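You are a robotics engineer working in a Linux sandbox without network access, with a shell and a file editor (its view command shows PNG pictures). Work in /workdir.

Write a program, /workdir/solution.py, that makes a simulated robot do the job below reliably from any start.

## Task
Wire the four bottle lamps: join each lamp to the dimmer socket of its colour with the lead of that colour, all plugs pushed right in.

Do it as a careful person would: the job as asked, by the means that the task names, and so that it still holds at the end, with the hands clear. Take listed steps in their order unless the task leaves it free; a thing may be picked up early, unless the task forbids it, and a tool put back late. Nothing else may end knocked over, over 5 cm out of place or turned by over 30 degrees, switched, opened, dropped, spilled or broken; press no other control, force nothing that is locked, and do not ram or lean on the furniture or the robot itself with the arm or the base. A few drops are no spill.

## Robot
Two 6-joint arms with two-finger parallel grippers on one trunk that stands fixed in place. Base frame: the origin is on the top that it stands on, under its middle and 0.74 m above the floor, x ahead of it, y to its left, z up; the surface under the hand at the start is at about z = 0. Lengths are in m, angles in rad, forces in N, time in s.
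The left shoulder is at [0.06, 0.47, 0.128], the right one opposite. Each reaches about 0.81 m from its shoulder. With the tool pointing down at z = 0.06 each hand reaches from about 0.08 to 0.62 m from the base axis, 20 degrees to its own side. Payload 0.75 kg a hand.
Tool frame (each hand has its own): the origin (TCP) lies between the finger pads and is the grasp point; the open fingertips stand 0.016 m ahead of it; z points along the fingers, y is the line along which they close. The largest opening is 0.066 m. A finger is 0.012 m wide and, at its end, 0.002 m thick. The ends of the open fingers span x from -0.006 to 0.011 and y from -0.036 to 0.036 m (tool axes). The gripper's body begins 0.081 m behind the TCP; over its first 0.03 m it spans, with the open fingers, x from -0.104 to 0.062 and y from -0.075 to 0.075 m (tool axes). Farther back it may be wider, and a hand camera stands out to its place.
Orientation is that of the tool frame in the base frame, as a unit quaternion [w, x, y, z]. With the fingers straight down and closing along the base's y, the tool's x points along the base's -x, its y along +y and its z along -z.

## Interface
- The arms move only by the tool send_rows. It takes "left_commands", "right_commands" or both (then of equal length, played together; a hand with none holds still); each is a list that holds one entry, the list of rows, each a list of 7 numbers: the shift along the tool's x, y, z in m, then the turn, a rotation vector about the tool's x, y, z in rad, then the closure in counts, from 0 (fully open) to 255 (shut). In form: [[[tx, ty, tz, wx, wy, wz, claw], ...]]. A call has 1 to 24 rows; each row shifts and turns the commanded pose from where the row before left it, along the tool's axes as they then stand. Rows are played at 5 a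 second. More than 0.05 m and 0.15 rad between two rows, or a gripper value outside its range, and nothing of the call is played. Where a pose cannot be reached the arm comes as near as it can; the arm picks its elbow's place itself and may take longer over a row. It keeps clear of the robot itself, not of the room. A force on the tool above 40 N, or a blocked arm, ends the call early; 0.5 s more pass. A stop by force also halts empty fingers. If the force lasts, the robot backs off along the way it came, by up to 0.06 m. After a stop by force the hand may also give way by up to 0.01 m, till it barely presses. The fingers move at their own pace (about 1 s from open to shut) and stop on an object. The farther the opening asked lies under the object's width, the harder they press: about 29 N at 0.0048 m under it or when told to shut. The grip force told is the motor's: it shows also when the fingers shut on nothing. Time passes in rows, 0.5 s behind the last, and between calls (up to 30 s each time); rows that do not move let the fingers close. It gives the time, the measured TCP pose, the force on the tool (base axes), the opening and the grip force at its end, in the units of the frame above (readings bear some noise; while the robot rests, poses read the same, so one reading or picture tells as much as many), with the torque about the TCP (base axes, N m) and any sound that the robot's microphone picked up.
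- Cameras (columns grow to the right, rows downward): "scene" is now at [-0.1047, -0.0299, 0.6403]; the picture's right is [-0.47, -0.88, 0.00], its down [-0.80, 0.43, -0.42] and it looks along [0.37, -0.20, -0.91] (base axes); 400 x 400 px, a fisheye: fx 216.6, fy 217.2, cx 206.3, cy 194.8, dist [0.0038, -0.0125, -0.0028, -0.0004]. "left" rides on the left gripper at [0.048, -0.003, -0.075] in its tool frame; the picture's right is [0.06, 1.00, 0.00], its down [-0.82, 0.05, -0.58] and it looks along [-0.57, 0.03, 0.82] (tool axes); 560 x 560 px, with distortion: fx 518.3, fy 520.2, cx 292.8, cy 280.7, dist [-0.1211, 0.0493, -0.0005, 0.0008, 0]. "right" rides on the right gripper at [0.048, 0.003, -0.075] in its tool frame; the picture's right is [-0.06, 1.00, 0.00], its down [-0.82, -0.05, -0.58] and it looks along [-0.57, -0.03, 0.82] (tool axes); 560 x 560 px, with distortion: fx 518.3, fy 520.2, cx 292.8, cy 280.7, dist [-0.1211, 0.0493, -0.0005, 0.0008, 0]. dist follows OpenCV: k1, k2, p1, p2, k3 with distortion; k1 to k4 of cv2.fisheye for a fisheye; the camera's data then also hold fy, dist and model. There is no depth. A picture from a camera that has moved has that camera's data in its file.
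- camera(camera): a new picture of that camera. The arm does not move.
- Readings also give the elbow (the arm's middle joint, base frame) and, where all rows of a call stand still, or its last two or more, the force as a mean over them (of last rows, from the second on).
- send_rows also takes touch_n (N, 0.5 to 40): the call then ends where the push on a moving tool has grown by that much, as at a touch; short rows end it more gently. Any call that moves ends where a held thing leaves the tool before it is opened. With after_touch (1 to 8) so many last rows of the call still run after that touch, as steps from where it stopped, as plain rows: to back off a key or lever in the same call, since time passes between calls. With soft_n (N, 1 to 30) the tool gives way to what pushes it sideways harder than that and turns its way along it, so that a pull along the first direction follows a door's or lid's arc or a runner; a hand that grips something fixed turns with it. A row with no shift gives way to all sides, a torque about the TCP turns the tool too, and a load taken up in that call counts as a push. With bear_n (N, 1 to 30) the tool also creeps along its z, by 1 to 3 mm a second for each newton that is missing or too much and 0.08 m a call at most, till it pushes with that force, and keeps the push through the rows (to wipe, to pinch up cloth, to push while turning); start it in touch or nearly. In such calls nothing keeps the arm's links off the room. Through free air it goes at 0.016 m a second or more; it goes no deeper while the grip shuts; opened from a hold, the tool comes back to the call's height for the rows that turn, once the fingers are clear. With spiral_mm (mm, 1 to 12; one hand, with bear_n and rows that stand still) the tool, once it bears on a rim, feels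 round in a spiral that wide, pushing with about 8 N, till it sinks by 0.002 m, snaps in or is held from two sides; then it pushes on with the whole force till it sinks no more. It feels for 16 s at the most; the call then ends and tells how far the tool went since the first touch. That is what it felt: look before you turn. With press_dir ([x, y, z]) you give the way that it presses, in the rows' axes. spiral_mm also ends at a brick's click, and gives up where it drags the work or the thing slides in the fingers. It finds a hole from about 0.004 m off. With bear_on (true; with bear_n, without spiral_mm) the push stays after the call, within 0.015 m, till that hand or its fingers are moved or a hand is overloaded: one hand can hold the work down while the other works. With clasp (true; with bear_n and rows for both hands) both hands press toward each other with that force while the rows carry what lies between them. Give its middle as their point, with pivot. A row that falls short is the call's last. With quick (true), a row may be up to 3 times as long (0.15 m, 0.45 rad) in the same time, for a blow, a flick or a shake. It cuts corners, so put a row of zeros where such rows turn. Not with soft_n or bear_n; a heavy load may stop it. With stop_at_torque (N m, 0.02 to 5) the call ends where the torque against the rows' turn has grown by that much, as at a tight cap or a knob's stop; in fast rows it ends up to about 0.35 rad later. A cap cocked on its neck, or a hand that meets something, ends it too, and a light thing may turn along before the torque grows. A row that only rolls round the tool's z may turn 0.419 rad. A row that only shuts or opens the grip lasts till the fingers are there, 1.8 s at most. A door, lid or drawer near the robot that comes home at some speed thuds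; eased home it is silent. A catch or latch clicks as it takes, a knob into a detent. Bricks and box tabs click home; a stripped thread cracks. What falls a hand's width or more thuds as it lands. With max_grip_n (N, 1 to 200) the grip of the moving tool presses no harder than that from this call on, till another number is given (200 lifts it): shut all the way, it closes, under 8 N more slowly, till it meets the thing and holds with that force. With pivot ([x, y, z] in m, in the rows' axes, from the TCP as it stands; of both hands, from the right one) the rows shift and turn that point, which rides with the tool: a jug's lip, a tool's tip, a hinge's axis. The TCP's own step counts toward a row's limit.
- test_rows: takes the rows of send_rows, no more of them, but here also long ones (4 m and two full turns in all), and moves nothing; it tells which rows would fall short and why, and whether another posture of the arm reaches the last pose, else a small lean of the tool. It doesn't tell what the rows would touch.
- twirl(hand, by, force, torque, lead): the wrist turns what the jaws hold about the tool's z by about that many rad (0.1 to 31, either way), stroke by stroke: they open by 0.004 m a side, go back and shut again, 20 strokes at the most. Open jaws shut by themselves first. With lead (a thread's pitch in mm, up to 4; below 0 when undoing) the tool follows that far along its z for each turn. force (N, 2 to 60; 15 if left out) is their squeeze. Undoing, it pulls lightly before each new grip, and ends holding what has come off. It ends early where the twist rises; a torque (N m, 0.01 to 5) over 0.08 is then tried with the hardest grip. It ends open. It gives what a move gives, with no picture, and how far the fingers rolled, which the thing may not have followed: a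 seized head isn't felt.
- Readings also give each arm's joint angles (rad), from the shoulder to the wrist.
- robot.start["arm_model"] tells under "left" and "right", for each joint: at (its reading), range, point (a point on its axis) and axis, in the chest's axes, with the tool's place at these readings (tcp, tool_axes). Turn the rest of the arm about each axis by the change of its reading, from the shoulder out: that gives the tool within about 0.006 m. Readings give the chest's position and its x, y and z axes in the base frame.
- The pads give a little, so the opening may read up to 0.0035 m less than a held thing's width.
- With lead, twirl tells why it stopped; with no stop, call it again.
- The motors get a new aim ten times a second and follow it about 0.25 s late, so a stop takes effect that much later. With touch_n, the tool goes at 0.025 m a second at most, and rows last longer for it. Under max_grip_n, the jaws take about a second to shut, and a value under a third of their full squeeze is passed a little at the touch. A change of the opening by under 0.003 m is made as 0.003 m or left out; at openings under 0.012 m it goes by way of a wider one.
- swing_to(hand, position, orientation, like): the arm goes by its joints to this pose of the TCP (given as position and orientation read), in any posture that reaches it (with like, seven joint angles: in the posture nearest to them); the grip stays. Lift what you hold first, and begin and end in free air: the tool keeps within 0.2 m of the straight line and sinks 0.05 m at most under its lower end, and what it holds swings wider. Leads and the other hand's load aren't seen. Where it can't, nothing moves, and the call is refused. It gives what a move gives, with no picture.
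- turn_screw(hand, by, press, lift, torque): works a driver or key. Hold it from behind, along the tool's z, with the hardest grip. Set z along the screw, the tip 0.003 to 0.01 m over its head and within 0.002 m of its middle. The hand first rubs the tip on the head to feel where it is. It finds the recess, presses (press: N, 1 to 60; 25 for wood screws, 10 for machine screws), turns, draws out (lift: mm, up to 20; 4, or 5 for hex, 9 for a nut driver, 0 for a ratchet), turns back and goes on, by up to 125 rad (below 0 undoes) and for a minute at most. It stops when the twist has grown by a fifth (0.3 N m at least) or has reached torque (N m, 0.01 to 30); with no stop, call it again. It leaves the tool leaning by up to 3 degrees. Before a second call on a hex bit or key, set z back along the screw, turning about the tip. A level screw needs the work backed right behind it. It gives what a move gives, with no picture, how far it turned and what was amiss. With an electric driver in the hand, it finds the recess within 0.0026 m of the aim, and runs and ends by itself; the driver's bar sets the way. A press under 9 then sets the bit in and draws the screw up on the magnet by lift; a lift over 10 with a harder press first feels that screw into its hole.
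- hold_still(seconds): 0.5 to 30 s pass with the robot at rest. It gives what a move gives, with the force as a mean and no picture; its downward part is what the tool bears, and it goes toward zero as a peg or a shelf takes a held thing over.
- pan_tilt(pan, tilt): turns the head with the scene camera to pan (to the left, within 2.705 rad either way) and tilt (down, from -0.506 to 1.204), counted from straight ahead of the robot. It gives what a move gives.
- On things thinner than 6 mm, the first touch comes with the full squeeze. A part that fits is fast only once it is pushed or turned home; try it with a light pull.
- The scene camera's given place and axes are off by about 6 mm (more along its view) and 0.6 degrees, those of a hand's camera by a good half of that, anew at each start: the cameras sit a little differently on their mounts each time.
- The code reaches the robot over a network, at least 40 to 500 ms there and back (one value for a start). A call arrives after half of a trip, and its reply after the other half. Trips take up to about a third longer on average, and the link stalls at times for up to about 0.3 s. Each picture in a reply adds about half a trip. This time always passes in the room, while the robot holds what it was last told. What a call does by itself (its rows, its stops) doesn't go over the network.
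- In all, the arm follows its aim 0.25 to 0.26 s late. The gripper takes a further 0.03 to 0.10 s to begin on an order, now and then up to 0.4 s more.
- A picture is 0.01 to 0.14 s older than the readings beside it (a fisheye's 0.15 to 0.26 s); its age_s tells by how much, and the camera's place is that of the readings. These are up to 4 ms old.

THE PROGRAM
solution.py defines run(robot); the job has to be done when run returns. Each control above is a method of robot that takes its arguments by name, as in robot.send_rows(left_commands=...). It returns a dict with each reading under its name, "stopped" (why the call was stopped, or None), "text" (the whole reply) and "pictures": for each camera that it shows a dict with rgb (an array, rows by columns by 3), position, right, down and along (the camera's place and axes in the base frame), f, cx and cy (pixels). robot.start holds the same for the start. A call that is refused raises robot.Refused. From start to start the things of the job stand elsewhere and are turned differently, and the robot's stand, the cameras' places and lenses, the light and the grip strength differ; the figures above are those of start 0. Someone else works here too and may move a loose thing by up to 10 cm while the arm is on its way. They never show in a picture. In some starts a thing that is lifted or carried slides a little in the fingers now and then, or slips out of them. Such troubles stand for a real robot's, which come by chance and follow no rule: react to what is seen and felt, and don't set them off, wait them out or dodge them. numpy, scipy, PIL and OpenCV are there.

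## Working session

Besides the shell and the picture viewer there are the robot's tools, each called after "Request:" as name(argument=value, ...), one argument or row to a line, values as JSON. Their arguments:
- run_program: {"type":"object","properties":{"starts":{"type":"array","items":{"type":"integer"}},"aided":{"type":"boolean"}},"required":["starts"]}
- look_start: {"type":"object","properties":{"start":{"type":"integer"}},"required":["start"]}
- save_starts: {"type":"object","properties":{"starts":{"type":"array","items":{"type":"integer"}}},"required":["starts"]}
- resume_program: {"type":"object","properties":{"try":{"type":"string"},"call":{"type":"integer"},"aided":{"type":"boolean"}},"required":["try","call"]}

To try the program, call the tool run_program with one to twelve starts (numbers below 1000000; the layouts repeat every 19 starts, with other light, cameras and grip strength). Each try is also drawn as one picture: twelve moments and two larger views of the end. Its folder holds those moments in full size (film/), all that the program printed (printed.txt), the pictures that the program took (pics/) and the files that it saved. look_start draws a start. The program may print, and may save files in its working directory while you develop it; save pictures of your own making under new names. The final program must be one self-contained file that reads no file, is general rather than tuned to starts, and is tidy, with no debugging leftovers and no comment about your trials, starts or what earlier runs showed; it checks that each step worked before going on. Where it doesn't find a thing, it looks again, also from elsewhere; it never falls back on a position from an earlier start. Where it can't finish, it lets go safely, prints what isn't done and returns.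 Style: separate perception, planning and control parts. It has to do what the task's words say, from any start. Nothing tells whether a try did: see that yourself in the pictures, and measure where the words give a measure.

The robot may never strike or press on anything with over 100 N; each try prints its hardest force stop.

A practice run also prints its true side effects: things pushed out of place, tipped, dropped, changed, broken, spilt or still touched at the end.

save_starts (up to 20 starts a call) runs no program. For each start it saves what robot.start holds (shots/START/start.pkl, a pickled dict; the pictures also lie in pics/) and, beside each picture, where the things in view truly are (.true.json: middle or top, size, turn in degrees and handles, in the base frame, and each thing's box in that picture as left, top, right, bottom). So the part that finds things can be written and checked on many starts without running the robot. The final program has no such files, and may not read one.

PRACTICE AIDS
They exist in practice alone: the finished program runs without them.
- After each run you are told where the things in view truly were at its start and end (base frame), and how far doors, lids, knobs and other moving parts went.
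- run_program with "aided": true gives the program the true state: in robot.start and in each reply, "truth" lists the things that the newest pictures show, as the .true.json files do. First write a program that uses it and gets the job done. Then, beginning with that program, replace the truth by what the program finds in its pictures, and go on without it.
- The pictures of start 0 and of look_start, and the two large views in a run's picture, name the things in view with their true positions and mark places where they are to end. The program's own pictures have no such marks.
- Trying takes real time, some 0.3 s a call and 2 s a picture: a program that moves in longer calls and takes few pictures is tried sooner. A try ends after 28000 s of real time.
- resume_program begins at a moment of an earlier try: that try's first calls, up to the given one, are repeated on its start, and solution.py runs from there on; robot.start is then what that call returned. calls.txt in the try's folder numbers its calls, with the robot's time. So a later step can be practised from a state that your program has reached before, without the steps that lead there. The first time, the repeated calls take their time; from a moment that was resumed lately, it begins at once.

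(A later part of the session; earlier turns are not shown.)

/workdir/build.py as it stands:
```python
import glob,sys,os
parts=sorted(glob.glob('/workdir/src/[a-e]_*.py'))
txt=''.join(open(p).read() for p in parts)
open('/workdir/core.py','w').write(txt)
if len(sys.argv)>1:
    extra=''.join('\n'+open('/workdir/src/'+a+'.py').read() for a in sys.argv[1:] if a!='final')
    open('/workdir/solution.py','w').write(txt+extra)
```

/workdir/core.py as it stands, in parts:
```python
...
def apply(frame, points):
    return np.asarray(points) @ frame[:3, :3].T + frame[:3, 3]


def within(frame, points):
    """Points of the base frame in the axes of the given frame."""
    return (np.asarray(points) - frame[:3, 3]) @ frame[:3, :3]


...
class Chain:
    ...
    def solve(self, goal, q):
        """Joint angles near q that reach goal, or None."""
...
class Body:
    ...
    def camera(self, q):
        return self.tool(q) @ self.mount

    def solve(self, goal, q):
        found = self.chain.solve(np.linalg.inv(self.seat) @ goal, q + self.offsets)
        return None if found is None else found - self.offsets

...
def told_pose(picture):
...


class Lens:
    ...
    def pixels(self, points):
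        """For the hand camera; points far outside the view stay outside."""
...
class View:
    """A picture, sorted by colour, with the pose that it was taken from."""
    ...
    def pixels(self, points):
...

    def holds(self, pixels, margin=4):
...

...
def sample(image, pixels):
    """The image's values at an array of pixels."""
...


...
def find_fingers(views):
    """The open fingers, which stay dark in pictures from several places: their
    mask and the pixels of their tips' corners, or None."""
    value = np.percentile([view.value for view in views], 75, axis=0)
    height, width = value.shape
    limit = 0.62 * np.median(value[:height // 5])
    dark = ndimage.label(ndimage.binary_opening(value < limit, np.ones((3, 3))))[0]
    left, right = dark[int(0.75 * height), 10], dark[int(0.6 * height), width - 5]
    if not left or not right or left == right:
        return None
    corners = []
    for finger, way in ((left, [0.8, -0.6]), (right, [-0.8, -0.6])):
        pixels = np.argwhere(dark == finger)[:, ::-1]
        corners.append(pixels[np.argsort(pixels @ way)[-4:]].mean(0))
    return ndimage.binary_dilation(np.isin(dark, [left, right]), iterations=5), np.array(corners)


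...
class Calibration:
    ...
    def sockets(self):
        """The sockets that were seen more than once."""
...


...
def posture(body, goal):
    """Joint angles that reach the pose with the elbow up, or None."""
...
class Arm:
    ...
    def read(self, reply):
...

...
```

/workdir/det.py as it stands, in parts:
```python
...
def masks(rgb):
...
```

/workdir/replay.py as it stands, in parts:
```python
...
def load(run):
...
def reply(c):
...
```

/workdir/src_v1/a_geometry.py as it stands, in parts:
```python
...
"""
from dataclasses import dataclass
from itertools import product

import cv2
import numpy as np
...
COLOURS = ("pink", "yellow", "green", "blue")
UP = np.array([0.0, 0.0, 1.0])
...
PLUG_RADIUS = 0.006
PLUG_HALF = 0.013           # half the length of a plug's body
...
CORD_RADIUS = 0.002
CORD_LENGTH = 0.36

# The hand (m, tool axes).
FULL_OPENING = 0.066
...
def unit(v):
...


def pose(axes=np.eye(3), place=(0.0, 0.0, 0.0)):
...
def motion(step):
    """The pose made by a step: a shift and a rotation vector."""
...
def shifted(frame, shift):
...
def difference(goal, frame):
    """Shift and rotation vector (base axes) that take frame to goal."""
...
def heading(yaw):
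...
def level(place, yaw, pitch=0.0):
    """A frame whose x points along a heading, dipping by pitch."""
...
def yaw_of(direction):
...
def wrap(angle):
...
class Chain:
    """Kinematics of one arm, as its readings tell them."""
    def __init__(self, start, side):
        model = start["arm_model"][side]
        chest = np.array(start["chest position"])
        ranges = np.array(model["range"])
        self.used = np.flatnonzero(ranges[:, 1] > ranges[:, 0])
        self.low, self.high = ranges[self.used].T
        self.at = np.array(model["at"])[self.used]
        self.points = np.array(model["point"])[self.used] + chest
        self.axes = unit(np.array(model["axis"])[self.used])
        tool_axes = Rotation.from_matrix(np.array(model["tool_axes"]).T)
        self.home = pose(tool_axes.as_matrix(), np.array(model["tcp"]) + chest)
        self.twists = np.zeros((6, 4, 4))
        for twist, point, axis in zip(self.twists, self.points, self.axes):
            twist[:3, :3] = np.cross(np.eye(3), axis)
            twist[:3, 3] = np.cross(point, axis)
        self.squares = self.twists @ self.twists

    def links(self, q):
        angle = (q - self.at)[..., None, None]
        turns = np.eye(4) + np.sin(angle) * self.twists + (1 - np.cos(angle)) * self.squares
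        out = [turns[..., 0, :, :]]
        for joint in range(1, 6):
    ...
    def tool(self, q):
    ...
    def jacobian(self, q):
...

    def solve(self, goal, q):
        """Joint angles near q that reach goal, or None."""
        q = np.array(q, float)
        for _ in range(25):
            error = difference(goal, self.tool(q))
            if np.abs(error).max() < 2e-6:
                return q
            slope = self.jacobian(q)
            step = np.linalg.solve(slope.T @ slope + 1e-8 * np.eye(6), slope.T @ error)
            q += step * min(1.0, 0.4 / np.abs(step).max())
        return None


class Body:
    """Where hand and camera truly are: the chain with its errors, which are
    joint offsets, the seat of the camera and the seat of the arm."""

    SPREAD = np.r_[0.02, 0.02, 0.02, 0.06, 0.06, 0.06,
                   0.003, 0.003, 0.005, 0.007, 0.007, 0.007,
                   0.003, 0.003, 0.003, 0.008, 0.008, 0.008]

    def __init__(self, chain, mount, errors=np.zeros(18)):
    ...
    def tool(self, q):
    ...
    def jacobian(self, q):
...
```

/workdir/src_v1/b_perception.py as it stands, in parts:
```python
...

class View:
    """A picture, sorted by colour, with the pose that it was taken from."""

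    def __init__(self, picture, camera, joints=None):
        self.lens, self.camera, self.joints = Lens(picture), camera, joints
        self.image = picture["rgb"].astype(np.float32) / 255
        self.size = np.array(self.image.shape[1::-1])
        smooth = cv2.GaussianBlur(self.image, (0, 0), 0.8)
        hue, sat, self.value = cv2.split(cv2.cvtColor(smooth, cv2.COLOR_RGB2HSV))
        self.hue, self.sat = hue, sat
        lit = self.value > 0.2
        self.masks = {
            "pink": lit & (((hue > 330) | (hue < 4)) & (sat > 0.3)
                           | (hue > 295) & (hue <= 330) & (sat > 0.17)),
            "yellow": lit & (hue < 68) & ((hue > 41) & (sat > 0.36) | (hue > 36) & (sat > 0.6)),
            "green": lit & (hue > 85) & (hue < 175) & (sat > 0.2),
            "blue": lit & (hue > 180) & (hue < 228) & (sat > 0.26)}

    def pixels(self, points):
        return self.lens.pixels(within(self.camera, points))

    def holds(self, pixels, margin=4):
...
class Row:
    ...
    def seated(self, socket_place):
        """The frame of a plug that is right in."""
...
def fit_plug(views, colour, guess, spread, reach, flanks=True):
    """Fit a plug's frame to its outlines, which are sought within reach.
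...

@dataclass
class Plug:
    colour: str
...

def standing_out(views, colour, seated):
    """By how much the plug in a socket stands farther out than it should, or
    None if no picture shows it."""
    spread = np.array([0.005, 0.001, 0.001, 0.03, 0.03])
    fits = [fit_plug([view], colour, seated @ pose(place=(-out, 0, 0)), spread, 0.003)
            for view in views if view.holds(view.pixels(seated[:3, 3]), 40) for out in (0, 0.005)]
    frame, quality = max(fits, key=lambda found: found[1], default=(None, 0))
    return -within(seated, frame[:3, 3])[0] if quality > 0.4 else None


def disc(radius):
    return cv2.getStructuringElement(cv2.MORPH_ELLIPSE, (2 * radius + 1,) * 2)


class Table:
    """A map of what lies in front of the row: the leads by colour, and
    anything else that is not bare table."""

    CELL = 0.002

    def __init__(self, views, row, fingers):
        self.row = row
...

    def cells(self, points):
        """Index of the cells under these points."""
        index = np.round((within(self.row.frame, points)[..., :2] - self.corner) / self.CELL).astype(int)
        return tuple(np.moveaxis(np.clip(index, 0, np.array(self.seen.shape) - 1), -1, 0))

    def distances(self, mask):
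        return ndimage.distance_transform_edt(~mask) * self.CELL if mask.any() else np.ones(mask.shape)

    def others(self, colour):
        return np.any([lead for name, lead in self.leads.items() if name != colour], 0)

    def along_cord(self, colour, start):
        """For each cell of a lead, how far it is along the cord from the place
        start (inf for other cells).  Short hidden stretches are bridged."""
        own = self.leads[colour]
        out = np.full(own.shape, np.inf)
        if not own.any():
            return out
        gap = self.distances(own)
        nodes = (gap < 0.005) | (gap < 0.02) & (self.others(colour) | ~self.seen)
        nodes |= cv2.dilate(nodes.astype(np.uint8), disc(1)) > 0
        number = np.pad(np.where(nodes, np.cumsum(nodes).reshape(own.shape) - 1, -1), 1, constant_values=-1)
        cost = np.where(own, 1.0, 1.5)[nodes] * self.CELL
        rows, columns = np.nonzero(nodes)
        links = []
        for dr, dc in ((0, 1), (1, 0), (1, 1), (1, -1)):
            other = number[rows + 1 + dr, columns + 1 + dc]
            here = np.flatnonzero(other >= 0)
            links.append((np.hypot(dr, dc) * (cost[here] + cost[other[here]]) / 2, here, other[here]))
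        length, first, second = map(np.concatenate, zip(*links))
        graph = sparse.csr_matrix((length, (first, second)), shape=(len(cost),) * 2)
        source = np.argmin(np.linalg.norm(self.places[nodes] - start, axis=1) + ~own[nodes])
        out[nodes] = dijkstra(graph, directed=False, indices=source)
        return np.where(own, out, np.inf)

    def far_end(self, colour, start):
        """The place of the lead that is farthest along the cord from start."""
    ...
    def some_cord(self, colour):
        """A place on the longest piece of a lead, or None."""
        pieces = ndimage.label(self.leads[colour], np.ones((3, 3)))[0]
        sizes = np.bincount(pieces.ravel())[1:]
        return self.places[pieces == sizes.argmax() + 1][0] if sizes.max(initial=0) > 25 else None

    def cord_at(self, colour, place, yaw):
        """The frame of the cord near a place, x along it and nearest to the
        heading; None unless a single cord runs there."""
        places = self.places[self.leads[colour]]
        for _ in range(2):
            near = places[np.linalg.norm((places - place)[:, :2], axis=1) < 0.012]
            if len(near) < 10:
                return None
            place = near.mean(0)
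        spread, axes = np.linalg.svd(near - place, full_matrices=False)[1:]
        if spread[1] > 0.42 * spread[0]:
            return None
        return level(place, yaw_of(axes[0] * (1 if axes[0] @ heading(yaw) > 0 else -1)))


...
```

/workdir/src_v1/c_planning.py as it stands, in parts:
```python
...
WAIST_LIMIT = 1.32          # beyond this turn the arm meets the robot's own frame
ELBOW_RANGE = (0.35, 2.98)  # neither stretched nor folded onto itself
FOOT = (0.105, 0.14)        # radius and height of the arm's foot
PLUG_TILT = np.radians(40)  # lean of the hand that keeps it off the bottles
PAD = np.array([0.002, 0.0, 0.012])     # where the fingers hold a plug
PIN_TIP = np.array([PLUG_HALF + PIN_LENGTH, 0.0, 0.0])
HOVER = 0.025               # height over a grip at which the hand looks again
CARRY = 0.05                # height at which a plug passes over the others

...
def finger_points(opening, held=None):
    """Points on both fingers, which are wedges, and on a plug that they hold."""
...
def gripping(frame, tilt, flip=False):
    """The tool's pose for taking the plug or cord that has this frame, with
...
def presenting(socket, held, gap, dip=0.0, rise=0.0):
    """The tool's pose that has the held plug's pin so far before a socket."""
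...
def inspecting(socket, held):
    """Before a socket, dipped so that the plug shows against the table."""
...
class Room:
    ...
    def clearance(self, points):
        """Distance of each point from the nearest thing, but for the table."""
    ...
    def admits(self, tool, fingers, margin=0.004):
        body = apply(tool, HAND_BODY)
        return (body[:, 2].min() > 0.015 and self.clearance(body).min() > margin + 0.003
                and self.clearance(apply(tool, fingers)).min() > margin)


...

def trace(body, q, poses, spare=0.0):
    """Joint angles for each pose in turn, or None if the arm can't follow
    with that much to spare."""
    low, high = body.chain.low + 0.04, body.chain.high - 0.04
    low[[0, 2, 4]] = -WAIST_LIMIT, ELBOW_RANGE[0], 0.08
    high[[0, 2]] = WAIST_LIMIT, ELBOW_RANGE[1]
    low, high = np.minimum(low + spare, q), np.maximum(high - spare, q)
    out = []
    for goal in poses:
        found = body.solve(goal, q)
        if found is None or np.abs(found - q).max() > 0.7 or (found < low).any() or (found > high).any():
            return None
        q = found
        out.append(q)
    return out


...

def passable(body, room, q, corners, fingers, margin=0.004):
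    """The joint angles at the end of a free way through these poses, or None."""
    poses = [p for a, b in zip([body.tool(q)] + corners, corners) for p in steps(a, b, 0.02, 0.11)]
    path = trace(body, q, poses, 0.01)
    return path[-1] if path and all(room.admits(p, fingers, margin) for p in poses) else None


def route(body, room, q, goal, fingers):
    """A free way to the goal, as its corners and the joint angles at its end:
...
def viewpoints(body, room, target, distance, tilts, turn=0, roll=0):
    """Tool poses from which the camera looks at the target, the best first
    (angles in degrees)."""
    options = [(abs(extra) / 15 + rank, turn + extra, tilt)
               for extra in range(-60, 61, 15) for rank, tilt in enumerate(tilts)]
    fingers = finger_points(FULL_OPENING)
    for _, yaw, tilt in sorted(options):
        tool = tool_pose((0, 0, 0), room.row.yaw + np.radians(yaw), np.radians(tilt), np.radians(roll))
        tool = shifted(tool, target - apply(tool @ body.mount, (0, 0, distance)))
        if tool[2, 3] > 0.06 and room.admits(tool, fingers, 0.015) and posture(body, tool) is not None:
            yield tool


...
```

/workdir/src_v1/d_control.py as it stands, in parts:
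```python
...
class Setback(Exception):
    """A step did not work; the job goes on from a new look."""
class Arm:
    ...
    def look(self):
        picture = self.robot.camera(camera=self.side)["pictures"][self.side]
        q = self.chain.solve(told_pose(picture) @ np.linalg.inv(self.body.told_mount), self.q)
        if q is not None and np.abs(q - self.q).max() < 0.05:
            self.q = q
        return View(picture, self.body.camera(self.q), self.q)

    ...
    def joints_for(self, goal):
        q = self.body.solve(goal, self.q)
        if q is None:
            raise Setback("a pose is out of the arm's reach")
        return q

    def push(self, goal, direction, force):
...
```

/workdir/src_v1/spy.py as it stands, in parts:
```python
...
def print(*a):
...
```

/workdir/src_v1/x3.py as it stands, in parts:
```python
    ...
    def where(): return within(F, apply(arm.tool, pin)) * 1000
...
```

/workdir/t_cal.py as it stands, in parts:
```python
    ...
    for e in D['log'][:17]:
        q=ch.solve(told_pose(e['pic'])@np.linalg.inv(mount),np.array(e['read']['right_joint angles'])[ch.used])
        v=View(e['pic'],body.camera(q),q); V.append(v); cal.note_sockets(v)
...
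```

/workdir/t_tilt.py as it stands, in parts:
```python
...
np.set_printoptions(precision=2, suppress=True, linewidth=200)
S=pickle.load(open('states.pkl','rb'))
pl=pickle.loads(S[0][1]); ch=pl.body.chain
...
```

View /workdir/view/m.png

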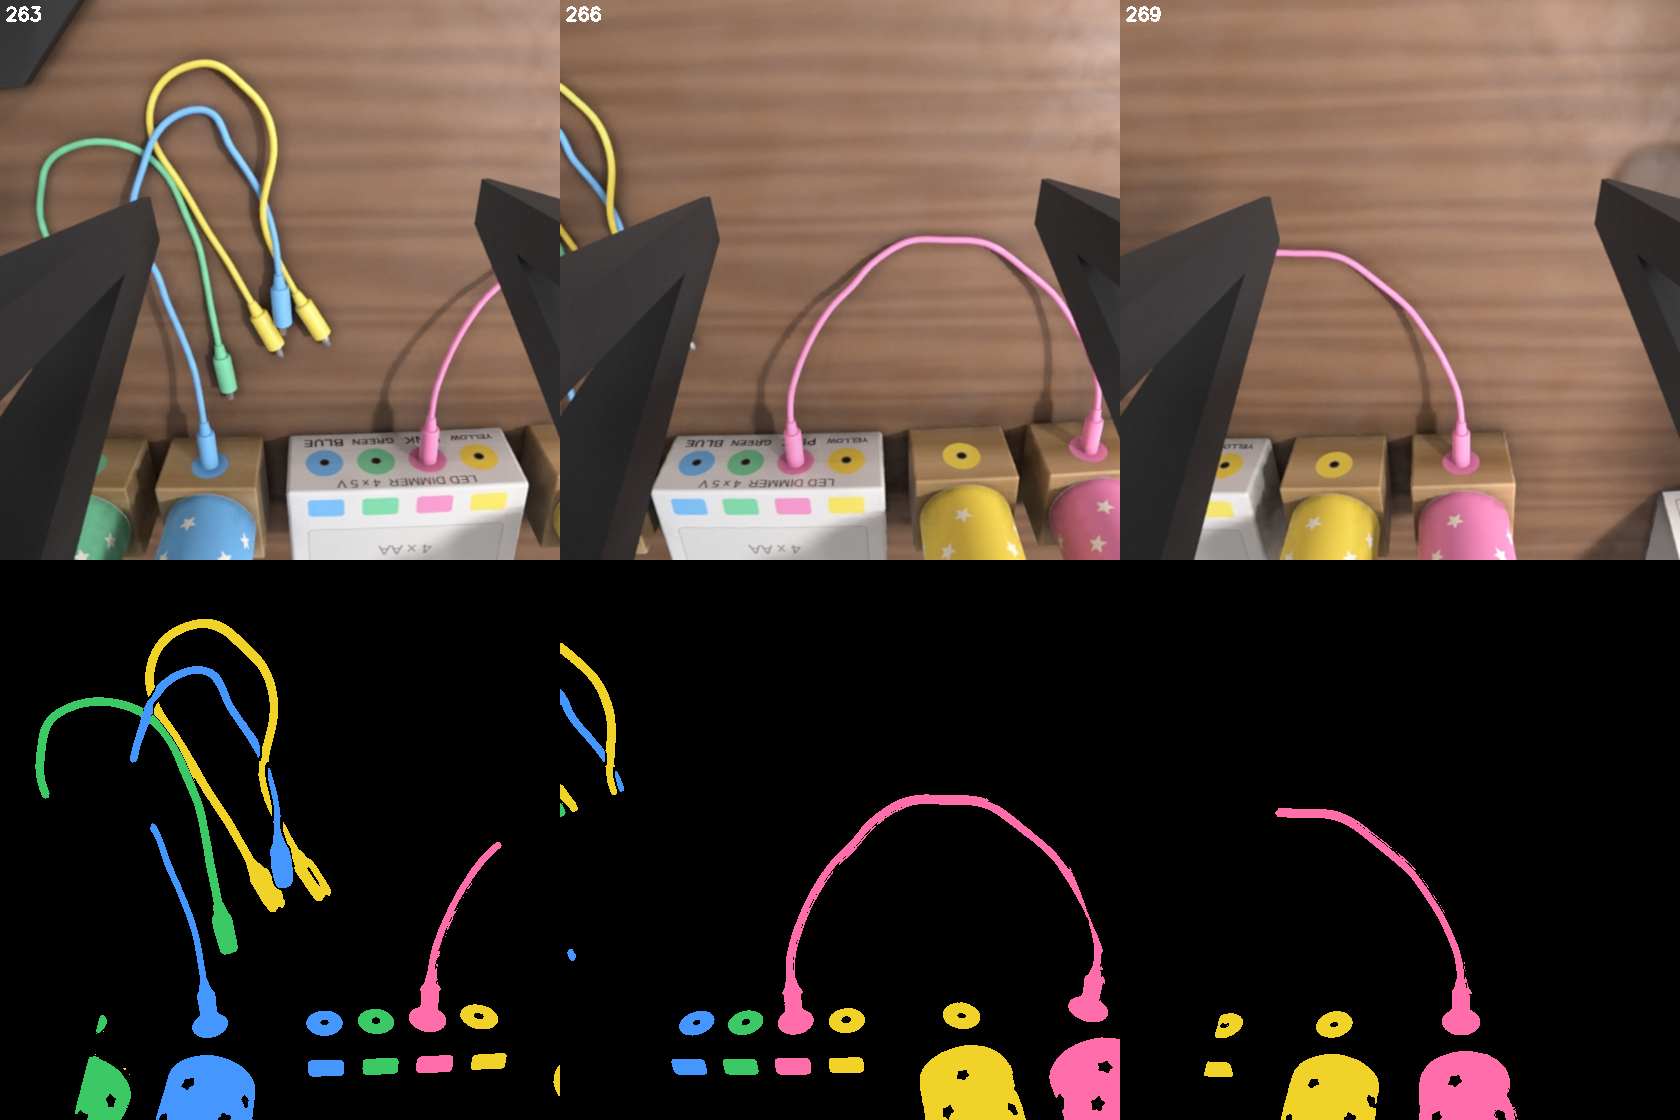

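```bash
cd /workdir && cat > t_arch.py <<'EOF'
import replay,sys,cv2,numpy as np,pickle
from core import *
S=pickle.load(open('states.pkl','rb')); pl=pickle.loads(S[0][1]); body=pl.body; row=pl.row
D=replay.load('009_start0')
def views(a,b):
    out=[]
    for i,(n,k,c) in enumerate(D['calls'],1):
        if a<=i<=b and n=='camera':
            p=replay.reply(c)['pictures']['right']; q=np.array(c['right_joint angles'] if 'right_joint angles' in c else last)[body.chain.used]
            q=body.chain.solve(told_pose(p)@np.linalg.inv(body.told_mount),q); out.append(View(p,body.camera(q),q))
        if 'right_joint angles' in c: last=c['right_joint angles']
    return out
for (a,b),names in (((120,137),[('pink','dimmer'),('blue','lamp')]),((163,181),[('pink','dimmer'),('pink','lamp')]),((255,272),[('blue','lamp')]),((568,586),[('green','lamp')])):
  V=views(a,b); fing=find_fingers(V)[0]
  for name in names:
    sy=within(row.frame,pl.sockets[name])[1]; out=[]
    for d in np.arange(0.03,0.17,0.015):
        y,z=np.meshgrid(np.arange(sy-0.08,sy+0.08,0.001),np.arange(0,0.045,0.001))
        P=apply(row.frame,np.stack([0*y-d,y,z],-1)); n=0*y; ok=np.ones(y.shape,bool)
        for v in V:
            px=v.pixels(P); vis=v.holds(px)&(sample(fing,px)<0.5)
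            n+=vis; ok&=~vis|(sample(v.masks[name[0]],px)>0.5)
        ok&=n>=2
        out.append('%d:%s'%(d*1000,'(%.0f,%.0f)'%((y[ok].mean()-sy)*1000,z[ok].mean()*1000) if ok.any() else '-'))
    print(a,name,' '.join(out))
EOF
python3 t_arch.py
```

```text
120 ('pink', 'dimmer') 30:(0,33) 45:(1,32) 60:(2,26) 75:(4,23) 90:(5,19) 105:(8,16) 120:(12,12) 135:(17,12) 150:(22,7) 165:(28,5)
120 ('blue', 'lamp') 30:(0,33) 45:(-0,27) 60:(1,25) 75:(4,19) 90:(6,17) 105:(9,15) 120:(13,13) 135:(20,12) 150:(24,10) 165:(31,10)
163 ('pink', 'dimmer') 30:(1,33) 45:(1,30) 60:(4,27) 75:(10,24) 90:(18,18) 105:(26,19) 120:(42,12) 135:- 150:- 165:-
163 ('pink', 'lamp') 30:(-1,34) 45:(-1,30) 60:(-4,17) 75:(-8,26) 90:(-15,26) 105:(-24,23) 120:(-37,20) 135:(-57,12) 150:(-77,15) 165:-
255 ('blue', 'lamp') 30:(0,34) 45:(-0,30) 60:(-1,26) 75:(-2,24) 90:(-6,20) 105:(46,11) 120:(47,13) 135:(23,12) 150:- 165:-
568 ('green', 'lamp') 30:(-0,34) 45:(0,30) 60:(1,27) 75:(3,24) 90:(5,22) 105:(6,19) 120:(7,14) 135:(9,11) 150:(15,9) 165:-
```

```bash
cd /workdir && python3 - <<'EOF'
import re
p='src/a_geometry.py'; s=open(p).read()
s=s.replace('''from dataclasses import dataclass
from itertools import product
''','''from dataclasses import dataclass
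from functools import lru_cache
from itertools import islice, product
''')
s=s.replace('''CORD_LENGTH = 0.36
''','''CORD_LENGTH = 0.36
ARCH = ([0.03, 0.17], [0.033, 0.003])   # a plugged cord's height by its distance from the row
''')
s=s.replace('''        self.squares = self.twists @ self.twists
''','''        self.squares = self.twists @ self.twists
        self.straight = self.tool(np.zeros(6))
        hinges = [apply(link, point) for link, point in zip(self.links(np.zeros(6)), self.points)]
        self.shoulder, self.wrist = hinges[1], within(self.straight, hinges[4])
        self.upper_arm, self.forearm = hinges[2] - hinges[1], hinges[4] - hinges[2]
''')
a=s.index('    def solve(self, goal, q):\n        """Joint angles near q')
b=s.index('class Body:')
s=s[:a]+'''    def posture(self, goals):
        """Joint angles for an array of poses, with the elbow up and the wrist
        bent down; NaN where a pose is too far."""
        reach = goals[:, :3, :3] @ self.wrist + goals[:, :3, 3] - self.shoulder
        far = np.linalg.norm(reach, axis=1)
        a, b = np.linalg.norm(self.upper_arm), np.linalg.norm(self.forearm)
        cosine = (far ** 2 - a * a - b * b) / (2 * a * b)
        bend = np.arccos(np.clip(cosine, -1, 1))
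        lean = np.arccos(reach[:, 2] / far) - np.arctan2(b * np.sin(bend), a + b * cosine)
        crook = np.arctan2(self.upper_arm[0], self.upper_arm[2])
        waist = np.arctan2(reach[:, 1], reach[:, 0])
        forearm = Rotation.from_euler("ZY", np.c_[waist, lean + bend]).as_matrix()
        hand = forearm.transpose(0, 2, 1) @ goals[:, :3, :3] @ self.straight[:3, :3].T
        q = np.c_[waist, lean - crook, bend + crook, np.arctan2(hand[:, 1, 2], hand[:, 0, 2]),
                  np.arccos(np.clip(hand[:, 2, 2], -1, 1)), np.arctan2(hand[:, 2, 1], -hand[:, 2, 0])]
        return np.where(np.abs(cosine[:, None]) < 1, q, np.nan)

    def refined(self, q, goal):
        """The joint angles close to q that give the pose."""
        return q + np.linalg.lstsq(self.jacobian(q), difference(goal, self.tool(q)), rcond=0.005)[0]


'''+s[b:]
s=s.replace('''    def solve(self, goal, q):
        found = self.chain.solve(np.linalg.inv(self.seat) @ goal, q + self.offsets)
        return None if found is None else found - self.offsets
''','''    def posture(self, goals):
        return self.chain.posture(np.linalg.inv(self.seat) @ np.array(goals)) - self.offsets
''')
open(p,'w').write(s)
EOF
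python3 build.py; python3 - <<'EOF'
import pickle, numpy as np
from core import *
np.set_printoptions(precision=4, suppress=True, linewidth=200)
rng=np.random.default_rng(0)
for s in (0,1,5,7,13):
  st=pickle.load(open(f'shots/{s}/start.pkl','rb'))
  for side in ('right','left'):
    ch=Chain(st,side)
    q=rng.uniform([-1.3,-0.3,0.5,-2,0.2,-2],[1.3,0.9,2.6,2,1.9,2],(200,6)); T=ch.tool(q); q2=ch.posture(T)
    e=np.array([difference(a,b) for a,b in zip(T,ch.tool(q2))])
    print(s,side,np.abs(e).max(0), np.array(st['chest axes'])[0])
EOF
```

```text
0 right [0.0001 0.0001 0.0002 0.0003 0.0003 0.0002] [1.     0.0004 0.    ]
0 left [0.0001 1.3343 0.0001 3.0314 0.0004 3.0895] [1.     0.0004 0.    ]
1 right [0.0002 0.0002 0.0002 0.0003 0.0004 0.0003] [1. 0. 0.]
1 left [0.0002 1.3941 0.0002 3.1073 0.0003 3.0347] [1. 0. 0.]
5 right [0.0001 0.0001 0.0001 0.0002 0.0002 0.0002] [1. 0. 0.]
5 left [0.0001 1.3192 0.0001 3.0464 0.0002 3.1003] [1. 0. 0.]
7 right [0.0002 0.0002 0.0002 0.0002 0.0002 0.0003] [1.     0.0004 0.    ]
7 left [0.0002 1.2124 0.0002 3.0267 0.0003 3.0388] [1.     0.0004 0.    ]
13 right [0.0001 0.0001 0.0001 0.0002 0.0002 0.0002] [1.     0.0004 0.    ]
13 left [0.0002 1.2476 0.0002 3.04   0.0002 3.0805] [1.     0.0004 0.    ]
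```

```bash
cd /workdir && python3 - <<'EOF'
import pickle, numpy as np
from core import *
np.set_printoptions(precision=4, suppress=True, linewidth=200)
st=pickle.load(open('shots/0/start.pkl','rb'))
ch=Chain(st,'left')
print(ch.low,ch.high,ch.at)
L=ch.links(np.zeros(6))
for j in range(6):
    print(j, apply(L[j],ch.points[j]), L[j][:3,:3]@ch.axes[j])
print(ch.tool(np.zeros(6)))
EOF
```

```text
[-3.0543 -1.8151  0.0349 -3.0543 -1.8326 -3.0543] [3.0543 1.2217 3.1067 3.0543 2.1991 3.0543] [ 0.0018 -0.0686  1.7312 -0.0028  1.49    0.0014]
0 [0.0601 0.47   0.08  ] [ 0.  0. -1.]
1 [0.0601 0.47   0.128 ] [ 0.  1. -0.]
2 [0.1196 0.47   0.428 ] [ 0.  1. -0.]
3 [0.1196 0.47   0.6281] [ 0.0001  0.     -1.    ]
4 [0.1196 0.47   0.7281] [-0.0001  1.      0.    ]
5 [0.1196 0.47   0.8328] [ 0.0001  0.0001 -1.    ]
[[ 1.      0.0008 -0.0009  0.1195]
 [-0.0008  1.     -0.0001  0.47  ]
 [ 0.0009  0.0001  1.      0.9278]
 [ 0.      0.      0.      1.    ]]
```

```bash
cd /workdir && python3 - <<'EOF'
p='src/a_geometry.py'; s=open(p).read()
s=s.replace('''        hinges = [apply(link, point) for link, point in zip(self.links(np.zeros(6)), self.points)]
''','''        links = self.links(np.zeros(6))
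        hinges = [apply(link, point) for link, point in zip(links, self.points)]
        self.senses = np.sign([np.sum(link[:3, :3] @ axis) for link, axis in zip(links, self.axes)])
''')
s=s.replace("return np.where(np.abs(cosine[:, None]) < 1, q, np.nan)","return np.where(np.abs(cosine[:, None]) < 1, q * self.senses, np.nan)")
open(p,'w').write(s)

p='src/b_perception.py'; s=open(p).read()
s=s.replace('''class View:
    """A picture, sorted''','''def disc(radius):
    return cv2.getStructuringElement(cv2.MORPH_ELLIPSE, (2 * radius + 1,) * 2)


def closed(mask, radius):
    """The mask with its narrow gaps filled."""
    return cv2.morphologyEx(mask.astype(np.uint8), cv2.MORPH_CLOSE, disc(radius)) > 0


class View:
    """A picture, sorted''')
s=s.replace('''(hue < 228) & (sat > 0.26)}
''','''(hue < 228) & (sat > 0.26)}
        gleam = (self.value > 0.8) & ~np.any(list(self.masks.values()), 0)
        for mask in self.masks.values():
            mask |= gleam & closed(mask, 5)
''')
a=s.index('def standing_out(')
b=s.index('    def cells(self, points):')
s=s[:a]+'''def find_socketed_plug(views, colour, seated):
    """The plug in a socket, however far it stands out; None if no picture shows one."""
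    spread = np.array([0.005, 0.001, 0.001, 0.03, 0.03])
    plugs = [Plug(colour, *fit_plug([view], colour, seated @ pose(place=(-out, 0, 0)), spread, 0.003), view)
             for view in views if view.holds(view.pixels(seated[:3, 3]), 40) for out in (0, 0.006)]
    return max((plug for plug in plugs if plug.quality > 0.4), key=lambda plug: plug.quality, default=None)


def mosaic(views, layers, fingers, places):
    """One layer for each view, sampled at these places, each in the view that
    sees it most steeply; NaN where none does."""
    steepest = np.zeros(places.shape[:2])
    out = np.full(places.shape[:2] + layers[0].shape[2:], np.nan, np.float32)
    for view, layer in zip(views, layers):
        pixels = view.pixels(places)
        steep = unit(view.camera[:3, 3] - places)[..., 2]
        better = view.holds(pixels) & (sample(fingers, pixels) < 0.5) & (steep > steepest)
        steepest[better], out[better] = steep[better], sample(layer, pixels)[better]
    return out


class Table:
    """A map of what lies in front of the row: the leads by colour, and
    anything else that is not bare table.  seated gives, for each colour, the
    frames of the plugs that are in."""

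    CELL = 0.001

    def __init__(self, views, row, fingers, seated):
        self.row = row
        x = np.arange(-0.34, self.CELL, self.CELL)
        y = np.arange(row.ends[0] - 0.28, row.ends[1] + 0.28, self.CELL)
        self.corner = np.array([x[0], y[0]])
        self.places = apply(row.frame, np.stack(np.meshgrid(x, y, ARCH[1][-1], indexing="ij"), -1)[:, :, 0])
        picture = mosaic(views, [cv2.blur(view.image, (3, 3)) for view in views], fingers, self.places)
        self.seen = np.isfinite(picture[..., 0])
        tint = picture / (picture.sum(2, keepdims=True) + 1e-3)
        odd = np.linalg.norm(tint - np.median(tint[self.seen], 0), axis=2) > 0.075
        from_core = self.distances(self.distances(~np.pad(odd, 1))[1:-1, 1:-1] > 0.018)
        self.clutter = from_core < 0.018
        self.leads = {}
        for colour in COLOURS:
            rise = np.zeros(self.seen.shape)
            for frame in seated[colour]:
                aside = np.abs(y - within(row.frame, frame[:3, 3])[1])
                share = np.clip((0.03 - 0.45 * x[:, None] - aside) / 0.02, 0, 1)
                rise = np.maximum(rise, share * (np.interp(-x, *ARCH) - ARCH[1][-1])[:, None])
            places = self.places + rise[..., None] * UP
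            lead = mosaic(views, [view.masks[colour] for view in views], fingers, places) > 0.5
            self.leads[colour] = lead & (from_core > 0.024)
        self.others = {colour: np.any([lead for name, lead in self.leads.items() if name != colour], 0)
                       for colour in COLOURS}

'''+s[b:]
s=s.replace('''        return ndimage.distance_transform_edt(~mask) * self.CELL if mask.any() else np.ones(mask.shape)

    def others(self, colour):
        return np.any([lead for name, lead in self.leads.items() if name != colour], 0)
''','''        """How far each cell is from the mask."""
        far = cv2.distanceTransform((~mask).astype(np.uint8), cv2.DIST_L2, cv2.DIST_MASK_PRECISE)
        return np.minimum(far * self.CELL, 1.0)

    def free_beside(self, colour, frame, radius):
        """How far to the right and to the left of a plug's or cord's axis the
        fingertips find no other lead."""
        x, y = np.meshgrid(np.arange(-0.010, 0.007, self.CELL), np.arange(0, 0.02, self.CELL))
        free = []
        for side in (-1, 1):
            cells = self.cells(apply(frame, np.stack([x, side * y, 0 * x], -1)))
            own = self.leads[colour][cells] & (y > radius + 0.005)
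            free.append(y[own | self.others[colour][cells] | ~self.seen[cells]].min(initial=0.02))
        return np.array(free)

    def covering(self, colour):
        """The colours of the leads that cross over this one."""
        gaps = closed(self.leads[colour], 8) & ~self.leads[colour]
        return {name for name, lead in self.leads.items() if (lead & gaps).sum() > 5}
''')
s=s.replace("(self.others(colour) | ~self.seen)","(self.others[colour] | ~self.seen)")
s=s.replace("        nodes |= cv2.dilate(nodes.astype(np.uint8), disc(1)) > 0\n","        nodes = self.distances(nodes) < 0.002\n")
s=s.replace("sizes.max(initial=0) > 25","sizes.max(initial=0) > 100").replace("if len(near) < 10:","if len(near) < 40:")
open(p,'w').write(s)

p='src/c_planning.py'; s=open(p).read()
s=s.replace('''ELBOW_RANGE = (0.35, 2.98)  # neither stretched nor folded onto itself
''','''ELBOW_RANGE = (0.35, 2.98)  # neither stretched nor folded onto itself
WRIST_BEND = 0.14           # a straighter wrist would whirl the forearm round
''')
s=s.replace('''PLUG_TILT = np.radians(40)  # lean of the hand that keeps it off the bottles
''','')
s=s.replace("self.clearance(body).min() > margin + 0.003","self.clearance(body).min() > margin + 0.005")
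a=s.index('def trace(body')
b=s.index('def passable(')
s=s[:a]+'''def leeway(body, q):
    """How far each joint is from the nearer end of its useful range."""
    low, high = body.chain.low + 0.04, body.chain.high - 0.04
    low[[0, 2, 4]] = -WAIST_LIMIT, ELBOW_RANGE[0], WRIST_BEND
    high[[0, 2]] = WAIST_LIMIT, ELBOW_RANGE[1]
    return np.minimum(q - low, high - q)


def in_reach(body, poses):
    """Whether the arm takes all these poses with ease."""
    return bool((leeway(body, body.posture(poses)) > [0.015, 0.02, 0.02, 0.1, 0.12, 0.1]).all())


def trace(body, q, poses, spare=0.0):
    """Joint angles for each pose in turn, or None if the arm can't follow
    with that much to spare."""
    path = body.posture(poses)
    smooth = np.abs(np.diff(np.vstack([q, path]), axis=0)) < 0.7
    roomy = leeway(body, path) > np.minimum(spare, leeway(body, q) - 0.002)
    return list(path) if (smooth & roomy).all() else None


'''+s[b:]
s=s.replace("posture(body, tool) is not None:\n            yield tool","in_reach(body, [tool]):\n            yield tool")
a=s.index('@dataclass\nclass End:')
s=s[:a]+'''def approach(body, room, place, held):
    """The frame of the socket at this place, rolled about its axis so that the
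    hand can push the held plug in; None if no roll will do."""
    for roll in np.radians([0, 12, -12, 24, -24]):
        socket = level(place, room.row.yaw) @ motion([0, 0, 0, roll, 0, 0])
        poses = [inspecting(socket, held)] + [presenting(socket, held, gap) for gap in (0.02, -0.012)]
        if in_reach(body, poses) and room.admits(poses[-1], finger_points(RELEASE), 0.001):
            return socket
    return None


def hanging(first, second):
    """Points along the cord between two plugs, as a smooth curve of its length."""
    t = np.linspace(0, 1, 60)[:, None]
    blend = t * t * (3 - 2 * t)
    chord = (1 - blend) * first[:3, 3] + blend * second[:3, 3]
    bulge = -3 * t * (1 - t) * ((1 - t) * first[:3, 0] + t * second[:3, 0])
    curves = chord + np.arange(0.02, 0.3, 0.01)[:, None, None] * bulge
    lengths = np.linalg.norm(np.diff(curves, axis=1), axis=2).sum(1)
    return curves[np.abs(lengths - CORD_LENGTH - 2 * PLUG_HALF).argmin()]


@dataclass(eq=False)
class End:
    """An end of a lead that has yet to go in; plug is None where the plug is hidden."""
    colour: str
    frame: np.ndarray
    plug: Plug
    socket: tuple = None
    stuck: bool = False     # it stands part way in its socket

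    @property
    def place(self):
        return self.frame[:3, 3]


@dataclass
class Grip:
    end: End
    frame: np.ndarray       # of the plug or the cord, x toward the pin
    run: float              # from the plug along the cord; 0 on the plug
    offset: np.ndarray      # of the fingers from that frame
    opening: float
    tilt: float
    flip: bool
    cost: float

    @property
    def tool(self):
        return gripping(self.frame @ self.offset, self.tilt, self.flip)

    def held(self, tool):
        """The frame in the tool's axes once the closing fingers have drawn it into line."""
        frame = np.linalg.inv(tool) @ self.frame @ pose(self.offset[:3, :3])
        frame[1, 3] = 0.0
        return frame


@dataclass
class Step:
    """Take a grip, then plug in or, given a way, lay the lead down at its end."""
    grip: Grip
    way: list = None


class Planner:
    """Chooses the next step: a plug that can go in as it lies, else a move
    that brings one to a free place within reach.  tried lists the places of
    earlier grips that put no plug in."""

    MOVE_COST = 2.0
    TILTS = {40: 0.0, 30: 0.0, 20: 0.1, 47: 0.4}        # degrees: cost
    TURNS = {0: 0.0, 12: 0.1, -12: 0.1, 24: 0.3, -24: 0.3}
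    SLIDES = {-0.002: 0.0, -0.007: 0.12, 0.003: 0.2}    # along the plug: cost

    def __init__(self, body, q, room, sockets, plugged, stuck, plugs, tried):
        self.body, self.q, self.room = body, q, room
        self.table, self.row = room.table, room.row
        self.sockets, self.plugged, self.tried = sockets, plugged, tried
        self.ends = [End(name[0], plug.frame, plug, name, True) for name, plug in stuck.items()]
        for colour in COLOURS:
            empty = [name for name in sockets if name[0] == colour and name not in {*plugged, *stuck}]
            self.ends += self.loose_ends(colour, plugs[colour], empty)

    def anchors(self, colour):
        """The frames of the lead's plugs that are in."""
        return [self.row.seated(self.sockets[name]) for name in self.plugged if name[0] == colour]

    def loose_ends(self, colour, plugs, empty):
        """The lead's loose ends, each paired with the empty socket on its own side."""
        ends = [End(colour, plug.frame, plug) for plug in plugs]
        known = [frame[:3, 3] for frame in [end.frame for end in ends] + self.anchors(colour)]
        while len(ends) < len(empty) and self.table.some_cord(colour) is not None:
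            known.append(self.table.far_end(colour, known[-1] if known else self.table.some_cord(colour)))
            ends.append(End(colour, level(known[-1], self.row.yaw), None))
        side = self.row.frame[:3, 1]
        ends.sort(key=lambda end: end.place @ side)
        for end, name in zip(ends, sorted(empty, key=lambda name: self.sockets[name] @ side)):
            end.socket = name
        return ends

    def tries_at(self, place):
        return sum(np.linalg.norm((place - spot)[:2]) < 0.015 for spot in self.tried)

    def next_step(self):
        trouble = self.troubles()
        grips = {end: self.plugging_grip(end) for end in self.ends}

        def cost(end):
            own = grips[end].cost if grips[end] else self.MOVE_COST + (end.plug is None)
            return trouble[end] + own + 0.4 * self.tries_at(end.place)

        for end in sorted(self.ends, key=cost):
            step = Step(grips[end]) if grips[end] else self.move(end)
            if step:
                return step
        return None

    # ---- the order

    def troubles(self):
        """For each end, the trouble to be expected if it goes in next and the
        others follow in their best order: cords that come to lie on loose
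        plugs, and leads that are drawn out from under loose ones."""
        covering = {colour: self.table.covering(colour) for colour in COLOURS}

        @lru_cache(None)
        def hindrance(end, colour, done):
            loose = [other.frame for other in self.ends if other.colour == colour and other not in done]
            frames = self.anchors(colour) + [self.row.seated(self.sockets[other.socket]) for other in done] + loose
            cord = hanging(*frames) if done and len(frames) == 2 else self.table.places[self.table.leads[colour]]
            gap = np.linalg.norm((cord - end.place)[:, :2], axis=1).min(initial=1.0)
            dragged = bool(loose) and colour in covering[end.colour]
            return np.clip((0.032 - gap) / 0.02, 0, 1) + 0.3 * dragged + 0.05 * (len(loose) == 1)

        @lru_cache(None)
        def trouble(end, done):
            now = sum(hindrance(end, colour, frozenset(other for other in done if other.colour == colour))
                      for colour in COLOURS if colour != end.colour)
            done |= {end}
            return now + min((trouble(other, done) for other in self.ends if other not in done), default=0.0)

        return {end: trouble(end, frozenset()) for end in self.ends}

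    # ---- grips

    def grips(self, end, frame, run, tilts, flips):
        """Grips on a plug or a cord whose fingertips land on bare table, or at
        least beside it; the best first."""
        found = []
        slides = {0.0: 0.0} if run else self.SLIDES
        turns = {0: 0.0} if end.stuck and not run else self.TURNS
        for slide, turn in product(slides, turns):
            offset = level((slide, 0, 0), np.radians(turn))
            radius = (CORD_RADIUS if run else PLUG_RADIUS) + 0.009 * abs(offset[1, 0])
            spare = self.table.free_beside(end.colour, frame @ offset, radius) - radius
            if spare.min() < (0.003 if run else -0.002):
                continue
            right, left = radius + np.clip(spare - 0.003, 0.0015, 0.007)
            offset = offset @ pose(place=(0, (left - right) / 2, 0))
            cost = slides[slide] + turns[turn] + np.maximum(0.006 - spare, 0).sum() / 0.01
            found += [Grip(end, frame, run, offset, left + right, np.radians(tilt), flip, cost + tilts[tilt])
                      for tilt, flip in product(tilts, flips)]
        return sorted(found, key=lambda grip: grip.cost)

    def feasible(self, grip):
        tool = grip.tool
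        return (in_reach(self.body, [shifted(tool, rise * UP) for rise in (0.0, HOVER, CARRY)])
                and self.room.admits(tool, finger_points(grip.opening)))

    def goes_in(self, grip):
        place = self.sockets[grip.end.socket]
        return approach(self.body, self.room, place, grip.held(grip.tool)) is not None

    def reach(self, grip):
        """The joint angles once the grip is taken, or None if there is no way to it."""
        tool, fingers = grip.tool, finger_points(grip.opening)
        found = route(self.body, self.room, self.q, shifted(tool, CARRY * UP), fingers)
        return found and passable(self.body, self.room, found[1], [tool], fingers)

    def plugging_grip(self, end):
        """The best grip with which the plug can go straight in, or None."""
        if not end.plug or self.tries_at(end.place) > 1:
            return None
        grips = self.grips(end, end.frame, 0.0, self.TILTS, [False])
        good = (grip for grip in grips if self.feasible(grip) and self.goes_in(grip))
        return next((grip for grip in islice(good, 4) if self.reach(grip) is not None), None)

    # ---- moves

    def holds(self, end):
        """Frames by which an end can be moved and their runs, from its plug along the cord."""
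        if end.plug and self.tries_at(end.place) < 3:
            yield end.frame, 0.0
        run = self.table.along_cord(end.colour, end.place)
        for far in np.arange(0.035, 0.3, 0.01):
            here, before = (np.abs(run - far + back) < 0.002 for back in (0, 0.015))
            if not (here.any() and before.any()):
                continue
            place, toward = self.table.places[here].mean(0), self.table.places[before].mean(0)
            frame = self.table.cord_at(end.colour, place, yaw_of(toward - place))
            if frame is not None and not self.tries_at(place) and all(
                    np.linalg.norm((anchor[:3, 3] - place)[:2]) > 0.1 for anchor in self.anchors(end.colour)):
                yield frame, far

    def spots(self, end):
        """Frames on free table from which the plug can go in however it turns, the best first."""
        table = self.table
        staying = table.leads[end.colour] & ~(table.along_cord(end.colour, end.place) < 0.2)
        room = table.distances(table.others[end.colour] | table.clutter | ~table.seen)
        room = np.minimum(room, table.distances(staying) + 0.006)
        plug = np.c_[np.linspace(-0.035, 0.025, 7), np.zeros((7, 2))]
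        scored = []
        for x, y, turn in product(np.arange(-0.07, -0.19, -0.02), np.arange(*self.row.ends, 0.01), (0, -0.5, 0.5)):
            frame = self.row.frame @ level((x, y, PLUG_RADIUS), turn)
            free = room[table.cells(apply(frame, plug))].min()
            far = np.linalg.norm(frame[:3, 3] - end.place)
            astray = np.linalg.norm(frame[:3, 3] - self.sockets[end.socket])
            twist = abs(wrap(yaw_of(frame[:3, 0]) - yaw_of(end.frame[:3, 0])))
            if far > 0.03:
                cost = far + 0.4 * astray + 0.02 * twist - 8 * min(free, 0.03) + 0.1 * self.tries_at(frame[:3, 3])
                scored.append((cost, frame))

        def usable(frame):
            grips = (Grip(end, frame, 0.0, level((0, 0, 0), np.radians(turn)), 0.026, np.radians(tilt), False, 0.0)
                     for turn in self.TURNS for tilt in self.TILTS)
            return any(self.feasible(grip) and self.goes_in(grip) for grip in grips)

        found = []
        for _, frame in sorted(scored, key=lambda entry: entry[0])[:300]:
            if len(found) < 8 and all(np.linalg.norm(frame[:3, 3] - other[:3, 3]) > 0.015 for other in found):
                if all(usable(frame @ level((-0.01, 0, 0), turn)) for turn in (-0.4, 0.4)):
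                    found.append(frame)
        return found

    def ways(self, grip, spot):
        """Ways for the hand after which the plug should lie on the spot.  A
        plug at the row or under another lead is first drawn back along its cord."""
        lift = (0.025 if grip.run else CARRY) * UP
        back = shifted(grip.tool, 0.004 * UP - 0.045 * heading(yaw_of(grip.frame[:3, 0])))
        if grip.run < 0.15:
            laid = spot @ pose(place=(-grip.run, 0, 0))
        else:
            laid = shifted(grip.frame, (spot[:3, 3] - grip.end.place) * [1, 1, 0])
        for anchor in self.anchors(grip.end.colour):
            if np.linalg.norm(laid[:3, 3] - anchor[:3, 3]) > CORD_LENGTH - grip.run - 0.05:
                return
        starts = [[back, shifted(back, lift)]] if grip.run or grip.end.stuck else []
        if within(self.row.frame, grip.end.place)[0] < -0.03:
            starts.append([shifted(grip.tool, lift)])
        for start, ease in product(starts or [[back, shifted(back, lift)]], (0.0, 0.3) if grip.run else (0.0,)):
            down = shifted(gripping(laid, grip.tilt - ease, grip.flip), 0.002 * UP)
            yield start + [shifted(down, lift + min(grip.run, 0.02) * laid[:3, 0]), down]

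    def move(self, end):
        spots, tilts = self.spots(end), {15: 0.0, 30: 0.02, 0: 0.04, 42: 0.06, -15: 0.08}
        for frame, run in self.holds(end):
            for grip in islice(filter(self.feasible, self.grips(end, frame, run, tilts, [False, True])), 6):
                q, fingers = self.reach(grip), finger_points(grip.opening)
                if q is None:
                    continue
                for way in (way for spot in spots for way in self.ways(grip, spot)):
                    if in_reach(self.body, way) and passable(self.body, self.room, q, way, fingers) is not None:
                        return Step(grip, way)
        return None
'''
s=s.replace('''CARRY = 0.05 ''','''RELEASE = 0.022             # opening that lets go of a plug in its socket
CARRY = 0.05 ''')
open(p,'w').write(s)

p='src/d_control.py'; s=open(p).read()
s=s.replace('''        q = self.chain.solve(told_pose(picture) @ np.linalg.inv(self.body.told_mount), self.q)
        if q is not None and np.abs(q - self.q).max() < 0.05:
            self.q = q
''','''        self.q = self.chain.refined(self.q, told_pose(picture) @ np.linalg.inv(self.body.told_mount))
''')
s=s.replace('''        q = self.body.solve(goal, self.q)
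        if q is None:
            raise Setback("a pose is out of the arm's reach")
        return q
''','''        path = trace(self.body, self.q, [goal], -0.01)
        if path is None:
            raise Setback("a pose is out of the arm's reach")
        return path[0]
''')
open(p,'w').write(s)
EOF
```

```text
(no output)
```

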